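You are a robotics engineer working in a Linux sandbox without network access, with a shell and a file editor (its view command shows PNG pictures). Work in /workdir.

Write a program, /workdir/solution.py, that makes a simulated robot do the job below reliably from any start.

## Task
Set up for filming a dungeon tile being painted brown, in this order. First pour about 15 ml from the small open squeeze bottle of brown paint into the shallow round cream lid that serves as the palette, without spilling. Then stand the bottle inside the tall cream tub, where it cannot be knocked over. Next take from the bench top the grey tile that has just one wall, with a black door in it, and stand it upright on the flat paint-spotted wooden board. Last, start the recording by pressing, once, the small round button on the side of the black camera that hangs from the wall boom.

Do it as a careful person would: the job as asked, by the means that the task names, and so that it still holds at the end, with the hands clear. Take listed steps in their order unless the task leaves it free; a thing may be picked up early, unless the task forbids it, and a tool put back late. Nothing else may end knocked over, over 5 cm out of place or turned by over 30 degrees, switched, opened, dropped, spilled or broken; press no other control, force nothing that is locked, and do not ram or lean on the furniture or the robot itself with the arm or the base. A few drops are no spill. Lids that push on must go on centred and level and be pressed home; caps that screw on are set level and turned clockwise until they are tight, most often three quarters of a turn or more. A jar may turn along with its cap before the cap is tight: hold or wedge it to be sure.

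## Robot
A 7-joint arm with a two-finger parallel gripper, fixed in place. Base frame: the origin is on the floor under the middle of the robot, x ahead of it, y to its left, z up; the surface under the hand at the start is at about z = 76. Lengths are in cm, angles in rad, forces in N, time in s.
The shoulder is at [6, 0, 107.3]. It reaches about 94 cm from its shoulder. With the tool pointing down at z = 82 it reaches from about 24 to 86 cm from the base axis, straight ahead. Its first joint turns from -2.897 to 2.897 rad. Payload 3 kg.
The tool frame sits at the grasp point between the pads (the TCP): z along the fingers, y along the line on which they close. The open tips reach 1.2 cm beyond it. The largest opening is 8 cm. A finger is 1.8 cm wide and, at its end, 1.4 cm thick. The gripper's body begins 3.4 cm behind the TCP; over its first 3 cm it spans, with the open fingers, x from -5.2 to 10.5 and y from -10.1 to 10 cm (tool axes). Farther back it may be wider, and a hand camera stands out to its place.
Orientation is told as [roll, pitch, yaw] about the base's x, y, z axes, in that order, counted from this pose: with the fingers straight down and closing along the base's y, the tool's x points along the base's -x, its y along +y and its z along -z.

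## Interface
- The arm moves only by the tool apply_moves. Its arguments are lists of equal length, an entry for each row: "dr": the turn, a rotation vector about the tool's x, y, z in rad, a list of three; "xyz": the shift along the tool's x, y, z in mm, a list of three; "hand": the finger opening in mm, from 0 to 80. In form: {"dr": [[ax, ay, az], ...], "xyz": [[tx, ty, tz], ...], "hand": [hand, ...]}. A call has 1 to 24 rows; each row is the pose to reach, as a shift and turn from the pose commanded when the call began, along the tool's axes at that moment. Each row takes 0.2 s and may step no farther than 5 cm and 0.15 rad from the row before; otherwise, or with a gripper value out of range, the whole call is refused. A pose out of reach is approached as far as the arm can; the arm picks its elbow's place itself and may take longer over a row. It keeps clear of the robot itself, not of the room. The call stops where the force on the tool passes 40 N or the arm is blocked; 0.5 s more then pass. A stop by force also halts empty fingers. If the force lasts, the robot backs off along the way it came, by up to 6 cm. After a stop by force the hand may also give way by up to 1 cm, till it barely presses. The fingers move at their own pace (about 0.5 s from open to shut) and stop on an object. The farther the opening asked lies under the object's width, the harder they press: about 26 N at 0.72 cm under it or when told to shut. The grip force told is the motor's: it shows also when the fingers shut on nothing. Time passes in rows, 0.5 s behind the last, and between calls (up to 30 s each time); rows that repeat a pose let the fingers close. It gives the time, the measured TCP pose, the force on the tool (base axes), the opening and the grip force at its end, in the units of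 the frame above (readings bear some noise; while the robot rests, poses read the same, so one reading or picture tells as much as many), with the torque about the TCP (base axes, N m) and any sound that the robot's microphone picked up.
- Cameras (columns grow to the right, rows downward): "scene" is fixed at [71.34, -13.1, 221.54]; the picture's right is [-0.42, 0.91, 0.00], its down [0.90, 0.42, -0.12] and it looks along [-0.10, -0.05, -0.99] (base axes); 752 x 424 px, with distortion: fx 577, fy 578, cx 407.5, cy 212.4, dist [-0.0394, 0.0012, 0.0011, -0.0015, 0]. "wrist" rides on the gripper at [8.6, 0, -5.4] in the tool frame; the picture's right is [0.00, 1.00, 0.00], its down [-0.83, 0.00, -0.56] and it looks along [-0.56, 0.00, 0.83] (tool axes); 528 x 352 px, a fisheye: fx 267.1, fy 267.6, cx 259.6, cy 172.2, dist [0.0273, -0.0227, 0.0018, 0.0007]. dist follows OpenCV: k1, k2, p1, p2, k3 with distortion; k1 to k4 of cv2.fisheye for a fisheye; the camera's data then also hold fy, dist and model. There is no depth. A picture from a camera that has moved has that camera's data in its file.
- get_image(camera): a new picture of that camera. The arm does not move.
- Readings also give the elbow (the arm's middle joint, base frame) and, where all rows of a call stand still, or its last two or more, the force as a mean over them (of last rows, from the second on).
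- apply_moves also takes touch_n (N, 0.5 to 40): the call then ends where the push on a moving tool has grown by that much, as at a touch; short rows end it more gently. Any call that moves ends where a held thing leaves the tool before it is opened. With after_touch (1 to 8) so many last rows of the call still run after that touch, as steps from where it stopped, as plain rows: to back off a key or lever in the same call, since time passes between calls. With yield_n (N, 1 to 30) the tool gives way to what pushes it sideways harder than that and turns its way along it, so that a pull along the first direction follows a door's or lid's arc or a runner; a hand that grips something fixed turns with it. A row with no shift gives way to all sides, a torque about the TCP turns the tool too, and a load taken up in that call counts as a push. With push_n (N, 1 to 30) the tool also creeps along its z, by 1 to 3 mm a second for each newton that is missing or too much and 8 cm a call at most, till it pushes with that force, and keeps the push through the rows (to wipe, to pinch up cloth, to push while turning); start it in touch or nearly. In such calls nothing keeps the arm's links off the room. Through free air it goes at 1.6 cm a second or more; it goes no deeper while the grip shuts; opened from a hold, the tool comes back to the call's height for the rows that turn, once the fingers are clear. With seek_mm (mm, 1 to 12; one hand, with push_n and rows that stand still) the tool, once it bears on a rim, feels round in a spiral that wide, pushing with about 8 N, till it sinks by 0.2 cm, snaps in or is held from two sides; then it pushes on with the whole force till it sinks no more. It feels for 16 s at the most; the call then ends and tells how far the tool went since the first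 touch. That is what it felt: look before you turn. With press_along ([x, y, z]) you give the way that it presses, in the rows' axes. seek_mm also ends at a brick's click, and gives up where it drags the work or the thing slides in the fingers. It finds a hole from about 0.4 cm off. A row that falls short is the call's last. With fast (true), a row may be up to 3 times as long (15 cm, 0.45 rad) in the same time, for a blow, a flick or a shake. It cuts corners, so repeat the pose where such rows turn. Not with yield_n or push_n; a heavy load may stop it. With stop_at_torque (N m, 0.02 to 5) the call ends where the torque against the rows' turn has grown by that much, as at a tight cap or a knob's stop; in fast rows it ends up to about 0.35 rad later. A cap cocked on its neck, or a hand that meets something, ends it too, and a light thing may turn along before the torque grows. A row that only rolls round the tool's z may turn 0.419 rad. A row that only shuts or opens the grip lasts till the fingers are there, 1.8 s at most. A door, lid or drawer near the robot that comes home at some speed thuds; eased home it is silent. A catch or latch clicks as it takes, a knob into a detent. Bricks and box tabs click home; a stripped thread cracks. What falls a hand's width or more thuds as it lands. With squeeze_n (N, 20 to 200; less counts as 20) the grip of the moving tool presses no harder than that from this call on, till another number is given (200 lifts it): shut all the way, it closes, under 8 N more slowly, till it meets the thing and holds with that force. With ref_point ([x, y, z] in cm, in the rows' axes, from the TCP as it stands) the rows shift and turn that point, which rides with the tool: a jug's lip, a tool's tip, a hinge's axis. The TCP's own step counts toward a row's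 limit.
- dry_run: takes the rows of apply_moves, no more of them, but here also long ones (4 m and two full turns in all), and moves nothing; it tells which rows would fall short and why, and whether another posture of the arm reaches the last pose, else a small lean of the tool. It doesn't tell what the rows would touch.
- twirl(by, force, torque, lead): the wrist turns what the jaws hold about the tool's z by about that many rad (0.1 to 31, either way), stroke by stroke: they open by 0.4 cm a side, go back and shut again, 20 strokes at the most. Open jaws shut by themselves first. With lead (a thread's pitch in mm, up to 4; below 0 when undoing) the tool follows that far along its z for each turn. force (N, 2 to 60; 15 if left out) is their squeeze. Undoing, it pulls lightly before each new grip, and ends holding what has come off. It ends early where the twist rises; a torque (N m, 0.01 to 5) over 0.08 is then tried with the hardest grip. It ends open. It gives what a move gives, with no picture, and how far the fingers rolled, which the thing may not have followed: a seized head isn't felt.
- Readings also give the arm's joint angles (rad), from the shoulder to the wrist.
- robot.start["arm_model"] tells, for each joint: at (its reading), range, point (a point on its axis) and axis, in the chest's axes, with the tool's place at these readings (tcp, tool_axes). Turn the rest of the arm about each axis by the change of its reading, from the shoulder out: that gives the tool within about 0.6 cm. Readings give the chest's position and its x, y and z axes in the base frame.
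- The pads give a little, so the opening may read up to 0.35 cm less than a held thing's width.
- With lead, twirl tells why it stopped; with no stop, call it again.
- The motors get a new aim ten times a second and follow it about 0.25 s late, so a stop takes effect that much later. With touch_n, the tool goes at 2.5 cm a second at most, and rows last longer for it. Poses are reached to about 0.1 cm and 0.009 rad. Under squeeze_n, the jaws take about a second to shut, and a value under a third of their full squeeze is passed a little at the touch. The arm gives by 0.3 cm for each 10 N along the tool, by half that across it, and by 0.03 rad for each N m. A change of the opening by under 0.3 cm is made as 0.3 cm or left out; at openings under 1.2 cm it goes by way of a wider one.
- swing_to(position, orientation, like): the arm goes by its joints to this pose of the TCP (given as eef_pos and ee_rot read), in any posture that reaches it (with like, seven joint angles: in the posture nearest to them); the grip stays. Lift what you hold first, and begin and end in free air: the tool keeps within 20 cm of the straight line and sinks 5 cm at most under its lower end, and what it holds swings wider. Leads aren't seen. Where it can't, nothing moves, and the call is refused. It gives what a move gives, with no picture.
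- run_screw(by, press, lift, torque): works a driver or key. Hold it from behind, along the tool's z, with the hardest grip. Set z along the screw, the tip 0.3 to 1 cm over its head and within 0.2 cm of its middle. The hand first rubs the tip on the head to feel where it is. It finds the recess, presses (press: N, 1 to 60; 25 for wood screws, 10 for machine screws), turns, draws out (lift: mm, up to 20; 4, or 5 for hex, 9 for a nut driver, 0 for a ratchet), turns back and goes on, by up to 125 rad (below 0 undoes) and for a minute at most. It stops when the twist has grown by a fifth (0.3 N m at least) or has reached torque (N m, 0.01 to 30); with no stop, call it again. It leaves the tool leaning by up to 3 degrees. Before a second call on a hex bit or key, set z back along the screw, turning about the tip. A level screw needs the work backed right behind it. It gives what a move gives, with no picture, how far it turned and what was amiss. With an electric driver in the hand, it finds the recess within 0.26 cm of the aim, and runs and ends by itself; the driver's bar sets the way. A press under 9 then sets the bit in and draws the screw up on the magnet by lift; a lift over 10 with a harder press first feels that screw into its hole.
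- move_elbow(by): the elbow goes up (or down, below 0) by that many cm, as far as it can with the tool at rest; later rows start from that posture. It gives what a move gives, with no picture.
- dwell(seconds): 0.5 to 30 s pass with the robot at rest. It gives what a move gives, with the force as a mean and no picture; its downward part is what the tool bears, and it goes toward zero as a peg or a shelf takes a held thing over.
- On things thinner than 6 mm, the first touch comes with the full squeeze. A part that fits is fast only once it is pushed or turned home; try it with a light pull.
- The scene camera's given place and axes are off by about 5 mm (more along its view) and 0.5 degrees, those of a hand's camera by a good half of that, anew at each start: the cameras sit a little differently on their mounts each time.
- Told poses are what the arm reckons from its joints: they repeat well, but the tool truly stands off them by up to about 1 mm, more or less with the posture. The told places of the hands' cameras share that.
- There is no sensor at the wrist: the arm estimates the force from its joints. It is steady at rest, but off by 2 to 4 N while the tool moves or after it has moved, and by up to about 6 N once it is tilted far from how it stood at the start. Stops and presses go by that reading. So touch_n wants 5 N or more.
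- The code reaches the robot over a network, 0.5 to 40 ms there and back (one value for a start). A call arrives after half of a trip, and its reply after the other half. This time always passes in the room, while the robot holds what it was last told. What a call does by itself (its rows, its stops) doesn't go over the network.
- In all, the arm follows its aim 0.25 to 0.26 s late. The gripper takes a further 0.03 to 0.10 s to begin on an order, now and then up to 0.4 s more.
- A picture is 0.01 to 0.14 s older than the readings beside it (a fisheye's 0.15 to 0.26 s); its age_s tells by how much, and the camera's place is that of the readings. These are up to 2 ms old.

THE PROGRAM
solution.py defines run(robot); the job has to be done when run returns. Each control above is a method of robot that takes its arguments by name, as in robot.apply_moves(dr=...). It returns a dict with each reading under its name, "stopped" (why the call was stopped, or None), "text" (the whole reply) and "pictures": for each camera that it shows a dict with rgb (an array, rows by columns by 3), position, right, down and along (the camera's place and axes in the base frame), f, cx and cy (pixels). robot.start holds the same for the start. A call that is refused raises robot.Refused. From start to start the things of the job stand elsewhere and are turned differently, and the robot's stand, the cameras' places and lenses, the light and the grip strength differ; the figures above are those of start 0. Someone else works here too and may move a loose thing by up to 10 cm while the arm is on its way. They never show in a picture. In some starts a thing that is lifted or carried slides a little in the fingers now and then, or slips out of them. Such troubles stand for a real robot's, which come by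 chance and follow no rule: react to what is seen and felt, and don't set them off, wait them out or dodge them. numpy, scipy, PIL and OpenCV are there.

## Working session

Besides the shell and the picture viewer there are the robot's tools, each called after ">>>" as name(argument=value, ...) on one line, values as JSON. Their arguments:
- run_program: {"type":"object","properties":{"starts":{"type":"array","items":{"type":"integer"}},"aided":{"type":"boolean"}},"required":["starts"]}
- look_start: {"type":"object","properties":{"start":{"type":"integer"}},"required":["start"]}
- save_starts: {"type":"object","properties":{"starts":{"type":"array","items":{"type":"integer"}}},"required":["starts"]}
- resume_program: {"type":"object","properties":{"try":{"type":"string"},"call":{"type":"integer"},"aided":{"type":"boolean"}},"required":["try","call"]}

Start 0 reads:
time_s: 0.0
eef_pos: [49.86, 0.35, 122.08]
ee_rot: [0.0, 0.0, 0.0]
force: [0.0, 0.0, 0.0]
moment: [0.0, 0.0, 0.0]
finger_gap: 7.99
gripper_force: 0.0
joint angles: [0.007, -0.38, 0.002, 2.084, 0.0, 1.438, 0.007]
elbow: [1.91, 0.01, 139.69]
chest position: [0.01, 0.01, 107.31]
chest axes: [[1.0, 0.0, 0.0], [0.0, 1.0, 0.0], [0.0, 0.0, 1.0]]
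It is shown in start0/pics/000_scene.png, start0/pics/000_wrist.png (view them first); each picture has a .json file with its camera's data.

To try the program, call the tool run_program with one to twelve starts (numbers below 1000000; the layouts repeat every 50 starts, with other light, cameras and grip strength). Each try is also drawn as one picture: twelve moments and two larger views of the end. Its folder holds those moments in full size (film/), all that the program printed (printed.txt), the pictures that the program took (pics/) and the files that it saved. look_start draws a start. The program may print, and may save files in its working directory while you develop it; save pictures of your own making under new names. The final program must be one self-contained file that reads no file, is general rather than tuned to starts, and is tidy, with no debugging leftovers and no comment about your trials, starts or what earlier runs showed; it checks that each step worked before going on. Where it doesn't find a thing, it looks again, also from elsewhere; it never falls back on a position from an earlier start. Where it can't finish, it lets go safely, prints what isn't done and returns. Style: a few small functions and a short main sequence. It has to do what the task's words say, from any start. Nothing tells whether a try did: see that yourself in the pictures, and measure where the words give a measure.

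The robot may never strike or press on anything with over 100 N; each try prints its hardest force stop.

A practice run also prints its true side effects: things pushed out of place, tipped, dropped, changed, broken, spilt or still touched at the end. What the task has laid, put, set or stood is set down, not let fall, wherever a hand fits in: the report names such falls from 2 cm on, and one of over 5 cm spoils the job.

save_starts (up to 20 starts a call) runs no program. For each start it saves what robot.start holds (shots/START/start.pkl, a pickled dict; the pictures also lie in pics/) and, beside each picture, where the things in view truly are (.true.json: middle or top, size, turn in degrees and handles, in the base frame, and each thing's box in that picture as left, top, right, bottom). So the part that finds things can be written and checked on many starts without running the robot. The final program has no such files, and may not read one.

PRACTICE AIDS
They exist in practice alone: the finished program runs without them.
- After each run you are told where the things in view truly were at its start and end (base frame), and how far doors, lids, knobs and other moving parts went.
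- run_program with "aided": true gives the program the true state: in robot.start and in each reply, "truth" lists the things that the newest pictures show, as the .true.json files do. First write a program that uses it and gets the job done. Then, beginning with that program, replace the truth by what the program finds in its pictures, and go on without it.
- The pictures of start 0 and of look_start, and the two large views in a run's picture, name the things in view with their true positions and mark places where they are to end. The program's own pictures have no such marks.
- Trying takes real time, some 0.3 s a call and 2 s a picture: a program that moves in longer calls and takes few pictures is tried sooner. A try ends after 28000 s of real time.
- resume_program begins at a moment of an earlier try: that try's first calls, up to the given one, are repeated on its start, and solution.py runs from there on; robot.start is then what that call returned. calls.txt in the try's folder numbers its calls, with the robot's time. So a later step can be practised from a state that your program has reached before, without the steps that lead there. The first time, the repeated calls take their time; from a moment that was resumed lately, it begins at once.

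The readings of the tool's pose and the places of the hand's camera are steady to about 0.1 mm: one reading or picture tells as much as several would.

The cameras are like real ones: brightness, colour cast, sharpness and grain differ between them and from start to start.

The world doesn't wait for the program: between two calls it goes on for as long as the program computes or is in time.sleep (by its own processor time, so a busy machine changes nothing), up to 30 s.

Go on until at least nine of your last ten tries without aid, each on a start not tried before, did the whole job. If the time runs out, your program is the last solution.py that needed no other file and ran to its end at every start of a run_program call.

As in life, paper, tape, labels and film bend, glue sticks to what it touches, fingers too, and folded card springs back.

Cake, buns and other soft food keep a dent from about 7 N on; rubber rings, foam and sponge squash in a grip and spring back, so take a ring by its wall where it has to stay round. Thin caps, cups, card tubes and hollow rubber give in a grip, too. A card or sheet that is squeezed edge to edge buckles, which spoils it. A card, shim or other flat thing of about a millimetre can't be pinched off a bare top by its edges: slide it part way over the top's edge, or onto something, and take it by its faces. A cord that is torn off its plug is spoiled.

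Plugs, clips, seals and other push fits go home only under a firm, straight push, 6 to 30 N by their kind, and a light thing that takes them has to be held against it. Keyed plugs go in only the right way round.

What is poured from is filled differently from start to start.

```bash
cd /workdir; ls -laR . | head -50; cat start0/pics/*.json; nproc; free -g; python3 -c "import cv2, scipy, numpy; print(cv2.__version__, scipy.__version__, numpy.__version__)"; pip list 2>/dev/null
```

```text
.:
total 16
drwxr-xr-x  4 agent agent 4096 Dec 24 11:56 .
drwxr-xr-x 22 root  root  4096 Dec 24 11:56 ..
drwxr-xr-x  2 agent agent 4096 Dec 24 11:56 pics
drwxr-xr-x  3 agent agent 4096 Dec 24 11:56 start0

./pics:
total 8
drwxr-xr-x 2 agent agent 4096 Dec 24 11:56 .
drwxr-xr-x 4 agent agent 4096 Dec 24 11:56 ..

./start0:
total 12
drwxr-xr-x 3 agent agent 4096 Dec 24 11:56 .
drwxr-xr-x 4 agent agent 4096 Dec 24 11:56 ..
drwxr-xr-x 2 agent agent 4096 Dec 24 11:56 pics

./start0/pics:
total 788
drwxr-xr-x 2 agent agent   4096 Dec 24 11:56 .
drwxr-xr-x 3 agent agent   4096 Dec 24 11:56 ..
-rw-r--r-- 1 agent agent    273 Jan  1  1970 000_scene.json
-rw-r--r-- 1 agent agent 502259 Jan  1  1970 000_scene.png
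-rw-r--r-- 1 agent agent    267 Jan  1  1970 000_wrist.json
-rw-r--r-- 1 agent agent 285624 Jan  1  1970 000_wrist.png
{"position": [71.34, -13.1, 221.54], "right": [-0.42, 0.9075, 0.0], "down": [0.9014, 0.4172, -0.1153], "along": [-0.1047, -0.0484, -0.9933], "f": 577.0, "cx": 407.5, "cy": 212.4, "fy": 578.0, "dist": [-0.0394, 0.0012, 0.0011, -0.0015, 0], "model": "radial", "age_s": 0.121}{"position": [41.34, 0.4, 127.51], "right": [-0.0011, 1.0, 0.0002], "down": [0.8273, 0.0007, 0.5618], "along": [0.5618, 0.0008, -0.8273], "f": 267.1, "cx": 259.6, "cy": 172.2, "fy": 267.6, "dist": [0.0273, -0.0227, 0.0018, 0.0007], "model": "fisheye", "age_s": 0.188}2
               total        used        free      shared  buff/cache   available
Mem:               3           0           3           0           0           3
Swap:              0           0           0
4.12.0 1.16.1 2.3.5
```

View /workdir/start0/pics/000_scene.png

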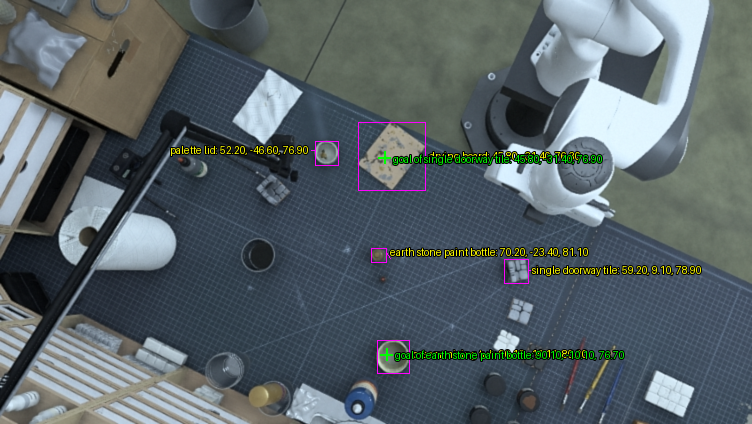

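View /workdir/start0/pics/000_wrist.png

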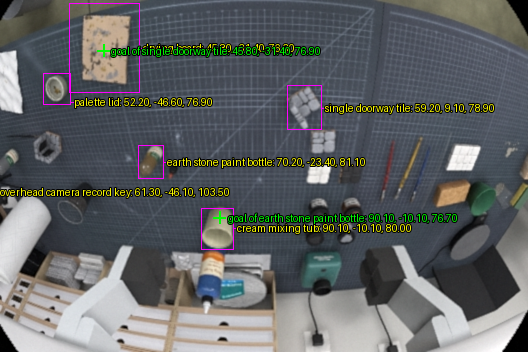

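>>> save_starts(starts=[0,1,2,3,4,5,6,7,8,9,10,11,12,13,14,15,16,17,18,19])

```text
shots/0: start.pkl, pics/000_scene.true.json, pics/000_wrist.true.json
shots/1: start.pkl, pics/000_scene.true.json, pics/000_wrist.true.json
shots/2: start.pkl, pics/000_scene.true.json, pics/000_wrist.true.json
shots/3: start.pkl, pics/000_scene.true.json, pics/000_wrist.true.json
shots/4: start.pkl, pics/000_scene.true.json, pics/000_wrist.true.json
shots/5: start.pkl, pics/000_scene.true.json, pics/000_wrist.true.json
shots/6: start.pkl, pics/000_scene.true.json, pics/000_wrist.true.json
shots/7: start.pkl, pics/000_scene.true.json, pics/000_wrist.true.json
shots/8: start.pkl, pics/000_scene.true.json, pics/000_wrist.true.json
shots/9: start.pkl, pics/000_scene.true.json, pics/000_wrist.true.json
shots/10: start.pkl, pics/000_scene.true.json, pics/000_wrist.true.json
shots/11: start.pkl, pics/000_scene.true.json, pics/000_wrist.true.json
shots/12: start.pkl, pics/000_scene.true.json, pics/000_wrist.true.json
shots/13: start.pkl, pics/000_scene.true.json, pics/000_wrist.true.json
shots/14: start.pkl, pics/000_scene.true.json, pics/000_wrist.true.json
shots/15: start.pkl, pics/000_scene.true.json, pics/000_wrist.true.json
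shots/16: start.pkl, pics/000_scene.true.json, pics/000_wrist.true.json
shots/17: start.pkl, pics/000_scene.true.json, pics/000_wrist.true.json
shots/18: start.pkl, pics/000_scene.true.json, pics/000_wrist.true.json
shots/19: start.pkl, pics/000_scene.true.json, pics/000_wrist.true.json
```

>>> look_start(start=1)

```text
time_s: 0.0
eef_pos: [11.66, 51.79, 123.96]
ee_rot: [0.002, 0.004, 0.002]
force: [0.0, 0.0, 0.0]
moment: [0.0, 0.0, 0.0]
finger_gap: 8.0
gripper_force: 0.1
joint angles: [1.34, -0.124, 0.11, 1.778, 0.017, 1.485, 1.447]
elbow: [6.09, 4.3, 139.7]
chest position: [0.0, 0.01, 107.32]
chest axes: [[1.0, 0.0, 0.0], [0.0, 1.0, 0.0], [0.0, 0.0, 1.0]]
pictures: runs/002_start1/pics/000_scene.png, runs/002_start1/pics/000_wrist.png
```

```bash
cd /workdir; ls -R shots/0; cat shots/0/pics/*.true.json; python3 -c "
import pickle
d=pickle.load(open('shots/0/start.pkl','rb'))
for k,v in d.items():
    if k=='pictures':
        for c,p in v.items():
            print(c,{a:(b if a!='rgb' else b.shape) for a,b in p.items()})
    else: print(k,repr(v))
"
```

```text
shots/0:
pics
start.pkl

shots/0/pics:
000_scene.json
000_scene.png
000_scene.true.json
000_wrist.json
000_wrist.png
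000_wrist.true.json
{"time_s": 0.0, "things": [{"name": "earth stone paint bottle", "centre": [70.2, -23.4, 81.1], "size": [3.2, 3.2, 10.1], "yaw": -121.0, "tilt": 0, "foot_top_z": [76.0, 86.1], "box": [371, 248, 386, 262]}, {"name": "palette lid", "centre": [52.2, -46.6, 76.9], "size": [5.8, 5.8, 1.8], "yaw": -87.0, "tilt": 0, "foot_top_z": [76.0, 77.7], "box": [315, 141, 338, 165]}, {"name": "cream mixing tub", "centre": [90.1, -10.1, 80.0], "size": [7.4, 7.2, 8.0], "yaw": 88.0, "tilt": 0, "foot_top_z": [76.0, 84.0], "box": [377, 340, 409, 373]}, {"name": "single doorway tile", "centre": [59.2, 9.1, 78.9], "size": [5.1, 5.1, 5.9], "yaw": -145.0, "tilt": 0, "foot_top_z": [76.0, 81.9], "box": [504, 259, 528, 283]}, {"name": "drying board", "centre": [45.8, -31.4, 76.3], "size": [14.0, 11.0, 0.6], "yaw": -12.0, "tilt": 0, "foot_top_z": [76.0, 76.6], "box": [358, 122, 425, 190]}, {"name": "overhead camera record key", "centre": [61.3, -46.1, 103.5], "handles": [[61.2, -45.9, 103.5]], "moves": "slides", "axis": [0.33, -0.94, 0.0], "now": -0.0, "shut_open": [0.0, 0.2]}]}{"time_s": 0.0, "things": [{"name": "earth stone paint bottle", "centre": [70.2, -23.4, 81.1], "size": [3.2, 3.2, 10.1], "yaw": -121.0, "tilt": 0, "foot_top_z": [76.0, 86.1], "box": [138, 145, 163, 178]}, {"name": "palette lid", "centre": [52.2, -46.6, 76.9], "size": [5.8, 5.8, 1.8], "yaw": -87.0, "tilt": 0, "foot_top_z": [76.0, 77.7], "box": [43, 73, 70, 104]}, {"name": "cream mixing tub", "centre": [90.1, -10.1, 80.0], "size": [7.4, 7.2, 8.0], "yaw": 88.0, "tilt": 0, "foot_top_z": [76.0, 84.0], "box": [201, 208, 233, 249]}, {"name": "single doorway tile", "centre": [59.2, 9.1, 78.9], "size": [5.1, 5.1, 5.9], "yaw": -145.0, "tilt": 0, "foot_top_z": [76.0, 81.9], "box": [287, 85, 321, 129]}, {"name": "drying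 board", "centre": [45.8, -31.4, 76.3], "size": [14.0, 11.0, 0.6], "yaw": -12.0, "tilt": 0, "foot_top_z": [76.0, 76.6], "box": [69, 3, 139, 92]}, {"name": "overhead camera record key", "centre": [61.3, -46.1, 103.5], "handles": [[61.2, -45.9, 103.5]], "moves": "slides", "axis": [0.33, -0.94, 0.0], "now": -0.0, "shut_open": [0.0, 0.2], "box": [-8, 186, -3, 194]}]}stopped None
text 'time_s: 0.0\neef_pos: [49.86, 0.35, 122.08]\nee_rot: [0.0, 0.0, 0.0]\nforce: [0.0, 0.0, 0.0]\nmoment: [0.0, 0.0, 0.0]\nfinger_gap: 7.99\ngripper_force: 0.0\njoint angles: [0.007, -0.38, 0.002, 2.084, 0.0, 1.438, 0.007]\nelbow: [1.91, 0.01, 139.69]\nchest position: [0.01, 0.01, 107.31]\nchest axes: [[1.0, 0.0, 0.0], [0.0, 1.0, 0.0], [0.0, 0.0, 1.0]]'
time_s 0.0
eef_pos [49.86, 0.35, 122.08]
ee_rot [0.0, 0.0, 0.0]
force [0.0, 0.0, 0.0]
moment [0.0, 0.0, 0.0]
finger_gap 7.99
gripper_force 0.0
joint angles [0.007, -0.38, 0.002, 2.084, 0.0, 1.438, 0.007]
elbow [1.91, 0.01, 139.69]
chest position [0.01, 0.01, 107.31]
chest axes [[1.0, 0.0, 0.0], [0.0, 1.0, 0.0], [0.0, 0.0, 1.0]]
scene {'position': array([ 71.34, -13.1 , 221.54]), 'right': array([-0.42  ,  0.9075,  0.    ]), 'down': array([ 0.9014,  0.4172, -0.1153]), 'along': array([-0.1047, -0.0484, -0.9933]), 'f': 577.0, 'cx': 407.5, 'cy': 212.4, 'fy': 578.0, 'dist': array([-0.0394,  0.0012,  0.0011, -0.0015,  0.    ]), 'model': 'radial', 'age_s': 0.121, 'rgb': (424, 752, 3)}
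wrist {'position': array([ 41.34,   0.4 , 127.51]), 'right': array([-1.1e-03,  1.0e+00,  2.0e-04]), 'down': array([8.273e-01, 7.000e-04, 5.618e-01]), 'along': array([ 5.618e-01,  8.000e-04, -8.273e-01]), 'f': 267.1, 'cx': 259.6, 'cy': 172.2, 'fy': 267.6, 'dist': array([ 0.0273, -0.0227,  0.0018,  0.0007]), 'model': 'fisheye', 'age_s': 0.188, 'rgb': (352, 528, 3)}
arm_model {'at': [0.00646, -0.38118, 0.0014, 2.08462, 0.00052, 1.43798, 0.00716], 'range': [[-2.86234, 2.86234], [-1.72788, 1.72788], [-2.86234, 2.86234], [0.10472, 3.03687], [-2.86234, 2.86234], [-0.57596, 3.12414], [-3.64774, 2.07694]], 'point': [[6.0, 0.0, 0.0], [6.0, 0.0, 0.0], [-5.75, -0.08, 29.33], [1.9, -0.01, 32.4], [41.06, 0.29, 35.49], [41.06, 0.29, 35.49], [49.86, 0.36, 24.79]], 'axis': [[0.0, 0.0, 1.0], [-0.0065, 1.0, 0.0], [-0.3719, -0.0024, 0.9283], [-0.0078, 1.0, -0.0005], [0.9912, 0.0076, -0.1324], [-0.0077, 1.0, 0.0], [-0.0001, 0.0, -1.0]], 'slides': [False, False, False, False, False, False, False], 'tcp': [49.86, 0.36, 14.79], 'tool_axes': [[-1.0, -0.0005, 0.0001], [-0.0005, 1.0, 0.0], [-0.0001, 0.0, -1.0]]}
```

View /workdir/runs/002_start1/pics/000_scene.png

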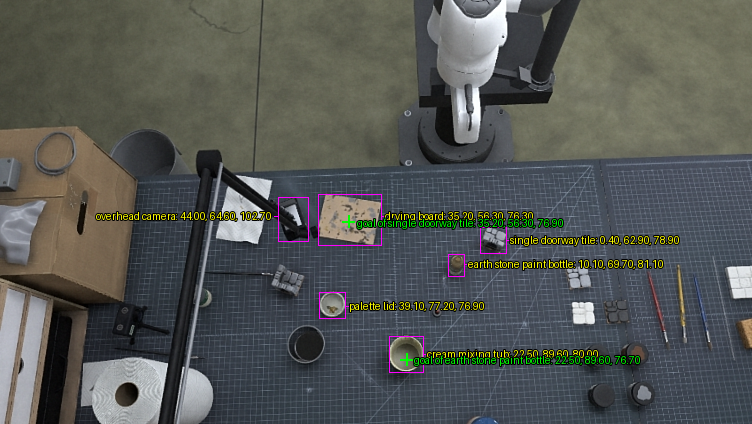

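View /workdir/runs/002_start1/pics/000_wrist.png

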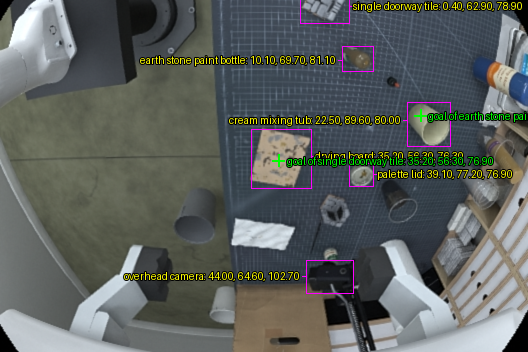

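```bash
cd /workdir; cat > lst.py <<'E'
import pickle,json,sys,numpy as np
for s in map(int,sys.argv[1:]):
    d=pickle.load(open(f'shots/{s}/start.pkl','rb'))
    p=d['pictures']['scene']
    print(s,'eef',d['eef_pos'],d['ee_rot'],'chest',d['chest position'],'scene',p['position'],p['right'],p['along'],p['f'],p['rgb'].shape, d['pictures']['wrist']['rgb'].shape,d['pictures']['wrist']['f'])
    T={}
    for c in ('scene','wrist'):
        for t in json.load(open(f'shots/{s}/pics/000_{c}.true.json'))['things']:
            T.setdefault(t['name'],t)
    for n,t in T.items():
        print('    ',n,t['centre'],t.get('size'),t.get('yaw'),t.get('axis',''),t.get('handles',''), 'r=%.0f'%np.hypot(*t['centre'][:2]))
E
python3 lst.py $(seq 0 19)
```

```text
0 eef [49.86, 0.35, 122.08] [0.0, 0.0, 0.0] chest [0.01, 0.01, 107.31] scene [ 71.34 -13.1  221.54] [-0.42    0.9075  0.    ] [-0.1047 -0.0484 -0.9933] 577.0 (424, 752, 3) (352, 528, 3) 267.1
     earth stone paint bottle [70.2, -23.4, 81.1] [3.2, 3.2, 10.1] -121.0   r=74
     palette lid [52.2, -46.6, 76.9] [5.8, 5.8, 1.8] -87.0   r=70
     cream mixing tub [90.1, -10.1, 80.0] [7.4, 7.2, 8.0] 88.0   r=91
     single doorway tile [59.2, 9.1, 78.9] [5.1, 5.1, 5.9] -145.0   r=60
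     drying board [45.8, -31.4, 76.3] [14.0, 11.0, 0.6] -12.0   r=56
     overhead camera record key [61.3, -46.1, 103.5] None None [0.33, -0.94, 0.0] [[61.2, -45.9, 103.5]] r=77
1 eef [11.66, 51.79, 123.96] [0.002, 0.004, 0.002] chest [0.0, 0.01, 107.32] scene [ 22.7  101.88 213.7 ] [-0.9992  0.0411  0.    ] [-0.0135 -0.3276 -0.9447] 586.9 (424, 752, 3) (352, 528, 3) 267.1
     earth stone paint bottle [10.1, 69.7, 81.1] [3.2, 3.2, 10.1] 148.0   r=70
     palette lid [39.1, 77.2, 76.9] [5.8, 5.8, 1.8] 34.0   r=87
     cream mixing tub [22.5, 89.6, 80.0] [7.4, 7.2, 8.0] -22.0   r=92
     single doorway tile [0.4, 62.9, 78.9] [5.1, 5.1, 5.9] -25.0   r=63
     drying board [35.2, 56.3, 76.3] [14.0, 11.0, 0.6] 168.0   r=66
     overhead camera [44.0, 64.6, 102.7] None None [0.31, -0.9, -0.29] [[43.7, 65.4, 103.0]] r=78
2 eef [19.43, 44.45, 123.26] [0.0, 0.0, 0.0] chest [-0.01, -0.01, 107.31] scene [ 51.59  48.45 185.26] [-0.4851  0.8745  0.    ] [-0.2104 -0.1167 -0.9706] 446.6 (424, 752, 3) (352, 528, 3) 267.1
     earth stone paint bottle [21.8, 59.2, 81.1] [3.2, 3.2, 10.1] -163.0   r=63
     palette lid [60.0, 29.7, 76.9] [5.8, 5.8, 1.8] 122.0   r=67
     cream mixing tub [46.0, 74.0, 80.0] [7.4, 7.2, 8.0] -64.0   r=87
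     single doorway tile [19.6, 66.4, 78.9] [5.1, 5.1, 5.9] 127.0   r=69
     drying board [33.1, 52.9, 76.3] [14.0, 11.0, 0.6] -161.0   r=62
     overhead camera [41.5, 35.8, 102.7] None None [-0.42, -0.86, -0.29] [[41.8, 36.5, 103.0]] r=55
3 eef [30.25, 35.6, 121.34] [0.0, 0.0, 0.0] chest [0.02, -0.02, 107.29] scene [ 37.06   7.23 187.45] [ 0.4443 -0.8959  0.    ] [ 0.1512  0.075  -0.9857] 538.2 (424, 752, 3) (352, 528, 3) 267.1
     earth stone paint bottle [56.6, 36.7, 81.1] [3.2, 3.2, 10.1] 134.0   r=67
     palette lid [61.5, -4.5, 76.9] [5.8, 5.8, 1.8] 160.0   r=62
     cream mixing tub [71.2, 20.5, 80.0] [7.4, 7.2, 8.0] 132.0   r=74
     single doorway tile [61.1, 54.8, 78.9] [5.1, 5.1, 5.9] 7.0   r=82
     drying board [44.3, 31.0, 76.3] [14.0, 11.0, 0.6] 171.0   r=54
4 eef [30.16, 23.81, 121.9] [0.0, 0.0, 0.0] chest [-0.01, 0.0, 107.3] scene [ 61.94 -12.57 180.69] [0.9589 0.2836 0.    ] [-0.0932  0.3152 -0.9444] 543.0 (424, 752, 3) (352, 528, 3) 267.1
     earth stone paint bottle [64.3, 42.3, 81.1] [3.2, 3.2, 10.1] 140.0   r=77
     palette lid [60.2, 10.1, 76.9] [5.8, 5.8, 1.8] -76.0   r=61
     cream mixing tub [69.4, 18.7, 80.0] [7.4, 7.2, 8.0] 65.0   r=72
     single doorway tile [48.9, 26.5, 78.9] [5.1, 5.1, 5.9] 170.0   r=56
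     drying board [66.7, -5.0, 76.3] [14.0, 11.0, 0.6] 21.0   r=67
5 eef [23.57, 46.19, 124.9] [0.0, 0.0, -0.002] chest [0.0, 0.0, 107.28] scene [ 36.14  11.44 182.51] [ 1.     -0.0044  0.    ] [ 0.0014  0.3165 -0.9486] 406.1 (424, 752, 3) (352, 528, 3) 267.1
     earth stone paint bottle [41.6, 67.0, 81.1] [3.2, 3.2, 10.1] -133.0   r=79
     palette lid [45.5, 24.1, 76.9] [5.8, 5.8, 1.8] 4.0   r=51
     cream mixing tub [58.2, 69.9, 80.0] [7.4, 7.2, 8.0] -120.0   r=91
     single doorway tile [33.6, 75.3, 78.9] [5.1, 5.1, 5.9] 110.0   r=82
     drying board [31.6, 36.4, 76.3] [14.0, 11.0, 0.6] -98.0   r=48
     overhead camera [48.5, 28.7, 102.7] None None [-0.42, -0.86, -0.29] [[48.8, 29.5, 103.0]] r=56
6 eef [49.64, 23.75, 116.96] [0.0, 0.0, 0.0] chest [-0.01, 0.01, 107.3] scene [ 11.7   60.75 183.01] [-0.2248 -0.9744  0.    ] [ 0.3223 -0.0743 -0.9437] 582.2 (424, 752, 3) (352, 528, 3) 267.1
     earth stone paint bottle [41.9, 81.0, 81.1] [3.2, 3.2, 10.1] 51.0   r=91
     palette lid [58.4, 38.6, 76.9] [5.8, 5.8, 1.8] -33.0   r=70
     cream mixing tub [29.1, 84.5, 80.0] [7.4, 7.2, 8.0] -162.0   r=89
     single doorway tile [31.9, 71.6, 78.9] [5.1, 5.1, 5.9] 158.0   r=78
     drying board [27.2, 50.8, 76.3] [14.0, 11.0, 0.6] 121.0   r=58
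     overhead camera record key [51.1, 56.3, 103.5] None None [0.94, 0.33, 0.0] [[50.9, 56.2, 103.5]] r=76
     overhead camera [54.0, 54.6, 102.7] None None [0.31, -0.9, -0.29] [[53.7, 55.4, 103.0]] r=77
7 eef [47.21, 16.78, 117.2] [0.002, 0.0, 0.0] chest [-0.01, 0.01, 107.31] scene [ 89.7   -6.6  208.89] [0.5827 0.8127 0.    ] [-0.2669  0.1914 -0.9445] 586.9 (424, 752, 3) (352, 528, 3) 267.1
     earth stone paint bottle [62.8, 28.4, 81.1] [3.2, 3.2, 10.1] -149.0   r=69
     palette lid [66.8, 4.2, 76.9] [5.8, 5.8, 1.8] 166.0   r=67
     cream mixing tub [74.1, 31.8, 80.0] [7.4, 7.2, 8.0] -137.0   r=81
     single doorway tile [52.7, 26.9, 78.9] [5.1, 5.1, 5.9] -47.0   r=59
     drying board [51.9, 11.7, 76.3] [14.0, 11.0, 0.6] 152.0   r=53
     overhead camera record key [75.9, 10.7, 103.5] None None [0.9, -0.44, 0.0] [[75.8, 10.8, 103.5]] r=77
     overhead camera [76.8, 7.5, 102.7] None None [-0.42, -0.86, -0.29] [[77.1, 8.2, 103.0]] r=77
8 eef [26.39, 43.3, 127.02] [0.0, 0.002, -0.003] chest [0.0, 0.01, 107.31] scene [ 49.49  26.45 189.22] [0.7502 0.6612 0.    ] [-0.0464  0.0527 -0.9975] 586.9 (424, 752, 3) (352, 528, 3) 267.1
     earth stone paint bottle [41.5, 51.3, 81.1] [3.2, 3.2, 10.1] -77.0   r=66
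     palette lid [50.9, 9.8, 76.9] [5.8, 5.8, 1.8] -22.0   r=52
     cream mixing tub [66.0, 57.8, 80.0] [7.4, 7.2, 8.0] 34.0   r=88
     single doorway tile [19.9, 44.1, 78.9] [5.1, 5.1, 5.9] -14.0   r=48
     drying board [30.6, 25.8, 76.3] [14.0, 11.0, 0.6] 35.0   r=40
     overhead camera [55.6, 21.6, 102.7] None None [-0.42, -0.86, -0.29] [[55.9, 22.4, 103.0]] r=60
9 eef [39.68, 19.02, 121.15] [0.0, 0.0, 0.0] chest [-0.01, 0.01, 107.28] scene [ 70.21  49.39 182.93] [-0.9032  0.4293  0.    ] [-0.1579 -0.3322 -0.9299] 464.2 (424, 752, 3) (352, 528, 3) 267.1
     earth stone paint bottle [56.9, 15.5, 81.1] [3.2, 3.2, 10.1] 59.0   r=59
     palette lid [68.4, -5.9, 76.9] [5.8, 5.8, 1.8] -51.0   r=69
     cream mixing tub [86.1, 32.7, 80.0] [7.4, 7.2, 8.0] 85.0   r=92
     single doorway tile [60.8, 49.5, 78.9] [5.1, 5.1, 5.9] 116.0   r=78
     drying board [41.9, 21.7, 76.3] [14.0, 11.0, 0.6] 152.0   r=47
     overhead camera [76.8, 7.5, 102.7] None None [-0.42, -0.86, -0.29] [[77.1, 8.2, 103.0]] r=77
10 eef [39.59, 2.75, 117.27] [0.0, 0.001, 0.0] chest [0.0, -0.02, 107.32] scene [ 35.35  30.8  182.17] [-0.5811 -0.8139  0.    ] [ 0.1776 -0.1268 -0.9759] 586.9 (424, 752, 3) (352, 528, 3) 267.1
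     earth stone paint bottle [79.6, 36.2, 81.1] [3.2, 3.2, 10.1] -125.0   r=87
     palette lid [59.5, 6.1, 76.9] [5.8, 5.8, 1.8] 132.0   r=60
     cream mixing tub [67.2, 29.3, 80.0] [7.4, 7.2, 8.0] 3.0   r=73
     single doorway tile [53.5, 48.1, 78.9] [5.1, 5.1, 5.9] 32.0   r=72
     drying board [44.2, 18.3, 76.3] [14.0, 11.0, 0.6] -67.0   r=48
     overhead camera record key [68.8, 17.8, 103.5] None None [0.9, -0.44, 0.0] [[68.7, 17.9, 103.5]] r=71
     overhead camera [69.7, 14.6, 102.7] None None [-0.42, -0.86, -0.29] [[70.1, 15.3, 103.0]] r=71
11 eef [38.78, 5.63, 126.35] [0.0, 0.0, 0.0] chest [0.0, 0.01, 107.31] scene [ 28.12  34.21 182.46] [-0.1673 -0.9859  0.    ] [ 0.3064 -0.052  -0.9505] 586.9 (424, 752, 3) (352, 528, 3) 267.1
     earth stone paint bottle [58.0, 19.2, 81.1] [3.2, 3.2, 10.1] -11.0   r=61
     palette lid [60.7, 7.6, 76.9] [5.8, 5.8, 1.8] -58.0   r=61
     cream mixing tub [73.3, 55.8, 80.0] [7.4, 7.2, 8.0] 47.0   r=92
     single doorway tile [53.5, 56.6, 78.9] [5.1, 5.1, 5.9] 4.0   r=78
     drying board [59.6, 35.6, 76.3] [14.0, 11.0, 0.6] -89.0   r=69
     overhead camera record key [61.8, 17.8, 103.5] None None [0.9, -0.44, 0.0] [[61.6, 17.9, 103.5]] r=64
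     overhead camera [62.7, 14.6, 102.7] None None [-0.42, -0.86, -0.29] [[63.0, 15.3, 103.0]] r=64
12 eef [49.44, -13.51, 118.58] [0.0, 0.0, 0.0] chest [0.02, 0.0, 107.3] scene [ 75.97  19.3  187.24] [-0.731   0.6823  0.    ] [-0.2223 -0.2382 -0.9454] 519.0 (424, 752, 3) (352, 528, 3) 267.1
     earth stone paint bottle [63.3, -6.6, 81.1] [3.2, 3.2, 10.1] 60.0   r=64
     palette lid [70.7, -34.6, 76.9] [5.8, 5.8, 1.8] -130.0   r=79
     cream mixing tub [91.9, 2.3, 80.0] [7.4, 7.2, 8.0] -94.0   r=92
     single doorway tile [61.6, 25.5, 78.9] [5.1, 5.1, 5.9] -124.0   r=67
     drying board [42.3, 7.2, 76.3] [14.0, 11.0, 0.6] -173.0   r=43
     overhead camera record key [56.3, -21.1, 103.5] None None [0.33, -0.94, 0.0] [[56.2, -20.9, 103.5]] r=60
     overhead camera [54.6, -24.0, 102.7] None None [-0.9, -0.31, -0.29] [[55.4, -23.7, 103.0]] r=60
     camera boom [82.1, -25.8, 142.0] None None [0.0, 0.0, -1.0] [[58.3, -23.5, 115.1]] r=86
13 eef [37.91, 19.91, 121.02] [0.0, 0.0, 0.0] chest [-0.01, -0.01, 107.3] scene [ 44.01  -3.73 177.04] [ 0.8552 -0.5183  0.    ] [ 0.1772  0.2924 -0.9397] 446.5 (424, 752, 3) (352, 528, 3) 267.1
     earth stone paint bottle [82.0, 26.5, 81.1] [3.2, 3.2, 10.1] 33.0   r=86
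     palette lid [68.7, 1.7, 76.9] [5.8, 5.8, 1.8] 30.0   r=69
     cream mixing tub [68.1, 43.5, 80.0] [7.4, 7.2, 8.0] -55.0   r=81
     single doorway tile [48.4, 42.1, 78.9] [5.1, 5.1, 5.9] -132.0   r=64
     drying board [52.1, 17.0, 76.3] [14.0, 11.0, 0.6] 128.0   r=55
     overhead camera [73.3, 4.0, 102.7] None None [-0.42, -0.86, -0.29] [[73.6, 4.7, 103.0]] r=73
14 eef [-1.96, 40.9, 120.28] [0.0, 0.0, 0.0] chest [-0.01, 0.01, 107.28] scene [  0.44  50.12 185.38] [-0.0114 -0.9999  0.    ] [ 0.2973 -0.0034 -0.9548] 553.2 (424, 752, 3) (352, 528, 3) 267.1
     earth stone paint bottle [40.4, 61.0, 81.1] [3.2, 3.2, 10.1] 172.0   r=73
     palette lid [49.1, 54.1, 76.9] [5.8, 5.8, 1.8] -105.0   r=73
     cream mixing tub [43.4, 76.0, 80.0] [7.4, 7.2, 8.0] 52.0   r=88
     single doorway tile [3.8, 55.0, 78.9] [5.1, 5.1, 5.9] -108.0   r=55
     drying board [27.0, 42.6, 76.3] [14.0, 11.0, 0.6] -13.0   r=50
15 eef [5.87, 54.02, 123.61] [0.0, 0.0, 0.0] chest [-0.02, -0.02, 107.3] scene [ 27.81  73.29 192.02] [-0.9498 -0.3129  0.    ] [ 0.0927 -0.2813 -0.9551] 460.0 (424, 752, 3) (352, 528, 3) 267.1
     earth stone paint bottle [36.1, 72.4, 81.1] [3.2, 3.2, 10.1] 39.0   r=81
     palette lid [34.0, 23.7, 76.9] [5.8, 5.8, 1.8] -65.0   r=41
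     cream mixing tub [57.2, 68.0, 80.0] [7.4, 7.2, 8.0] 27.0   r=89
     single doorway tile [17.6, 75.3, 78.9] [5.1, 5.1, 5.9] -140.0   r=77
     drying board [18.3, 56.5, 76.3] [14.0, 11.0, 0.6] 93.0   r=59
16 eef [39.88, 1.51, 122.22] [0.0, 0.002, -0.002] chest [-0.02, -0.02, 107.29] scene [ 76.21  33.01 183.53] [-0.6468  0.7627  0.    ] [-0.1979 -0.1679 -0.9657] 410.6 (424, 752, 3) (352, 528, 3) 267.1
     earth stone paint bottle [45.3, 31.3, 81.1] [3.2, 3.2, 10.1] -49.0   r=55
     palette lid [69.7, 1.1, 76.9] [5.8, 5.8, 1.8] -45.0   r=70
     cream mixing tub [84.6, 34.2, 80.0] [7.4, 7.2, 8.0] 112.0   r=91
     single doorway tile [62.4, 9.4, 78.9] [5.1, 5.1, 5.9] -139.0   r=63
     drying board [76.2, 22.1, 76.3] [14.0, 11.0, 0.6] 141.0   r=79
     overhead camera [76.8, 7.5, 102.7] None None [-0.42, -0.86, -0.29] [[77.1, 8.2, 103.0]] r=77
17 eef [34.02, 29.73, 120.44] [0.0, 0.0, 0.0] chest [-0.0, -0.0, 107.3] scene [ 80.24  34.25 180.74] [-0.2012  0.9796  0.    ] [-0.3064 -0.0629 -0.9498] 440.5 (424, 752, 3) (352, 528, 3) 267.1
     earth stone paint bottle [60.1, 53.1, 81.1] [3.2, 3.2, 10.1] -99.0   r=80
     palette lid [64.4, 13.1, 76.9] [5.8, 5.8, 1.8] 67.0   r=66
     cream mixing tub [78.3, 38.5, 80.0] [7.4, 7.2, 8.0] 23.0   r=87
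     single doorway tile [32.3, 45.2, 78.9] [5.1, 5.1, 5.9] 75.0   r=56
     drying board [51.7, 27.6, 76.3] [14.0, 11.0, 0.6] -124.0   r=59
     overhead camera [69.7, 14.6, 102.7] None None [-0.42, -0.86, -0.29] [[70.1, 15.3, 103.0]] r=71
18 eef [39.13, 32.88, 125.45] [0.0, 0.001, 0.0] chest [-0.0, -0.01, 107.29] scene [ 38.8   -3.85 179.68] [ 0.6137 -0.7895  0.    ] [ 0.2915  0.2266 -0.9293] 409.4 (424, 752, 3) (352, 528, 3) 267.1
     earth stone paint bottle [70.5, 16.8, 81.1] [3.2, 3.2, 10.1] 21.0   r=72
     palette lid [78.1, -0.2, 76.9] [5.8, 5.8, 1.8] 102.0   r=78
     cream mixing tub [81.2, 42.9, 80.0] [7.4, 7.2, 8.0] -92.0   r=92
     single doorway tile [53.9, 41.7, 78.9] [5.1, 5.1, 5.9] -167.0   r=68
     drying board [60.0, 3.0, 76.3] [14.0, 11.0, 0.6] -106.0   r=60
19 eef [34.62, 27.17, 118.46] [0.0, 0.0, 0.0] chest [-0.0, 0.01, 107.31] scene [ 52.32  23.81 189.94] [0.7166 0.6975 0.    ] [-0.1224  0.1257 -0.9845] 569.3 (424, 752, 3) (352, 528, 3) 267.1
     earth stone paint bottle [47.8, 58.0, 81.1] [3.2, 3.2, 10.1] -26.0   r=75
     palette lid [53.1, 12.0, 76.9] [5.8, 5.8, 1.8] 52.0   r=54
     cream mixing tub [64.8, 60.5, 80.0] [7.4, 7.2, 8.0] -174.0   r=89
     single doorway tile [21.5, 65.3, 78.9] [5.1, 5.1, 5.9] 2.0   r=69
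     drying board [33.4, 19.9, 76.3] [14.0, 11.0, 0.6] 151.0   r=39
     overhead camera record key [54.7, 24.9, 103.5] None None [0.9, -0.43, 0.0] [[54.5, 25.0, 103.5]] r=60
     overhead camera [55.6, 21.7, 102.7] None None [-0.42, -0.86, -0.29] [[55.9, 22.4, 103.0]] r=60
```

```bash
cd /workdir; mkdir -p v; cat > mont.py <<'E'
import sys,cv2,numpy as np
def mont(ims,cols,out):
    h=max(i.shape[0] for i in ims); w=max(i.shape[1] for i in ims)
    rows=(len(ims)+cols-1)//cols
    M=np.zeros((rows*h,cols*w,3),np.uint8)
    for k,i in enumerate(ims):
        M[k//cols*h:k//cols*h+i.shape[0],k%cols*w:k%cols*w+i.shape[1]]=i
    cv2.imwrite(out,M)
if __name__=='__main__':
    out,cols,sc=sys.argv[1],int(sys.argv[2]),float(sys.argv[3])
    ims=[]
    for f in sys.argv[4:]:
        i=cv2.imread(f); i=cv2.resize(i,None,fx=sc,fy=sc,interpolation=cv2.INTER_CUBIC if sc>1 else cv2.INTER_AREA)
        cv2.putText(i,f[-32:],(5,14),0,0.45,(0,255,255),1); ims.append(i)
    mont(ims,cols,out)
E
python3 mont.py v/a.png 2 1 shots/{0,2,3,4,5,6}/pics/000_scene.png; python3 mont.py v/b.png 2 1 shots/{7,8,9,10,11,12}/pics/000_scene.png
```

```text
(no output)
```

View /workdir/v/a.png

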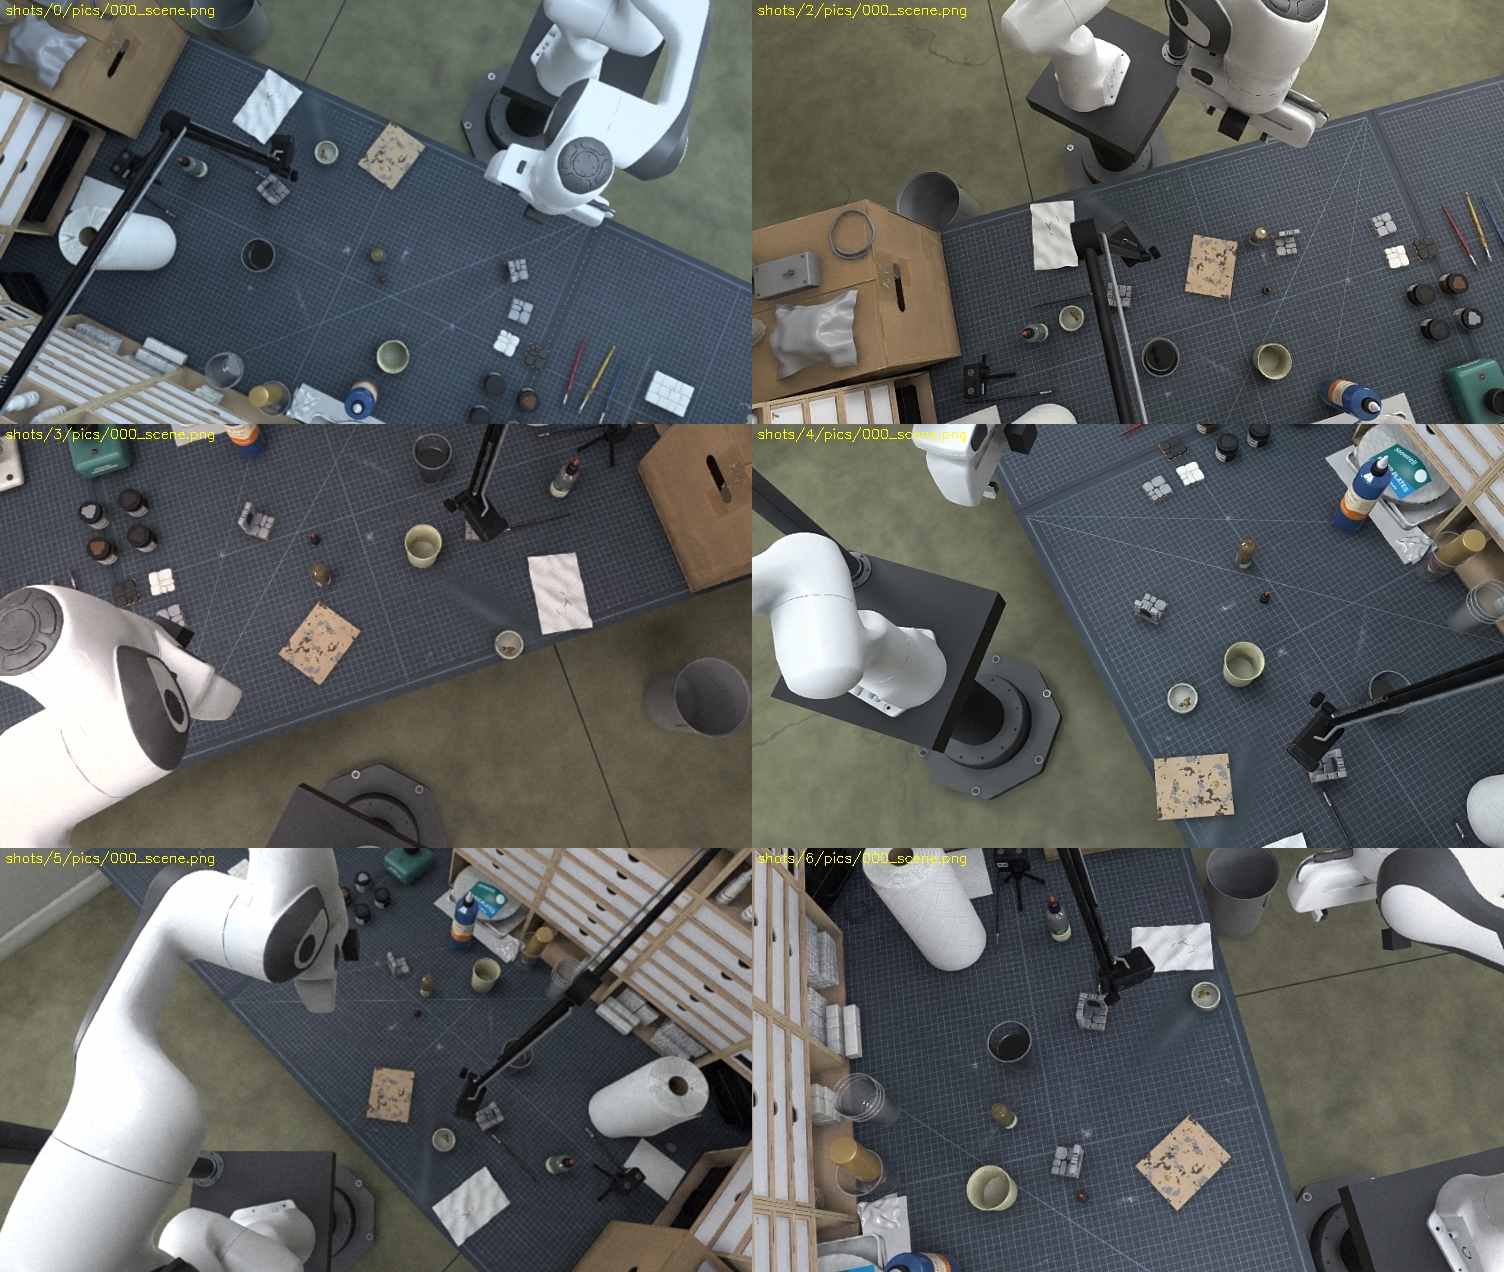

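View /workdir/v/b.png

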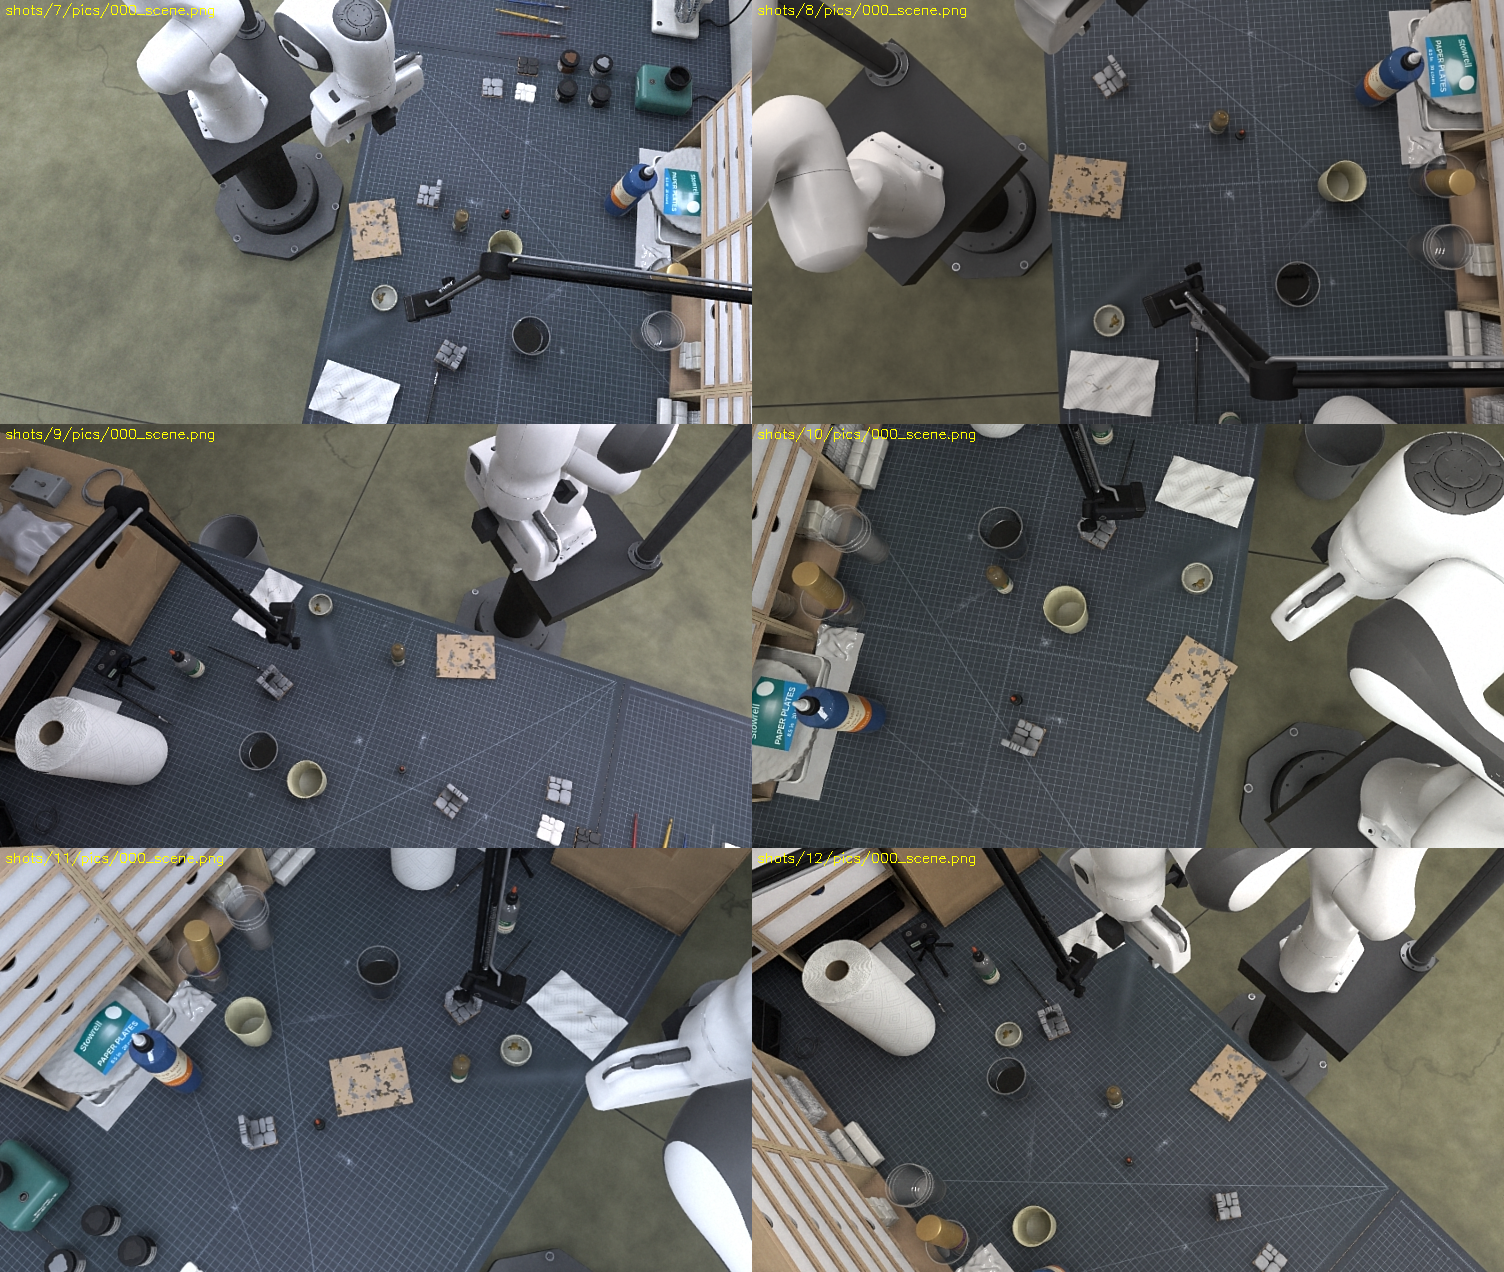

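>>> save_starts(starts=[20,21,22,23,24,25,26,27,28,29,30,31,32,33,34,35,36,37,38,39])

```text
shots/20: start.pkl, pics/000_scene.true.json, pics/000_wrist.true.json
shots/21: start.pkl, pics/000_scene.true.json, pics/000_wrist.true.json
shots/22: start.pkl, pics/000_scene.true.json, pics/000_wrist.true.json
shots/23: start.pkl, pics/000_scene.true.json, pics/000_wrist.true.json
shots/24: start.pkl, pics/000_scene.true.json, pics/000_wrist.true.json
shots/25: start.pkl, pics/000_scene.true.json, pics/000_wrist.true.json
shots/26: start.pkl, pics/000_scene.true.json, pics/000_wrist.true.json
shots/27: start.pkl, pics/000_scene.true.json, pics/000_wrist.true.json
shots/28: start.pkl, pics/000_scene.true.json, pics/000_wrist.true.json
shots/29: start.pkl, pics/000_scene.true.json, pics/000_wrist.true.json
shots/30: start.pkl, pics/000_scene.true.json, pics/000_wrist.true.json
shots/31: start.pkl, pics/000_scene.true.json, pics/000_wrist.true.json
shots/32: start.pkl, pics/000_scene.true.json, pics/000_wrist.true.json
shots/33: start.pkl, pics/000_scene.true.json, pics/000_wrist.true.json
shots/34: start.pkl, pics/000_scene.true.json, pics/000_wrist.true.json
shots/35: start.pkl, pics/000_scene.true.json, pics/000_wrist.true.json
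shots/36: start.pkl, pics/000_scene.true.json, pics/000_wrist.true.json
shots/37: start.pkl, pics/000_scene.true.json, pics/000_wrist.true.json
shots/38: start.pkl, pics/000_scene.true.json, pics/000_wrist.true.json
shots/39: start.pkl, pics/000_scene.true.json, pics/000_wrist.true.json
```

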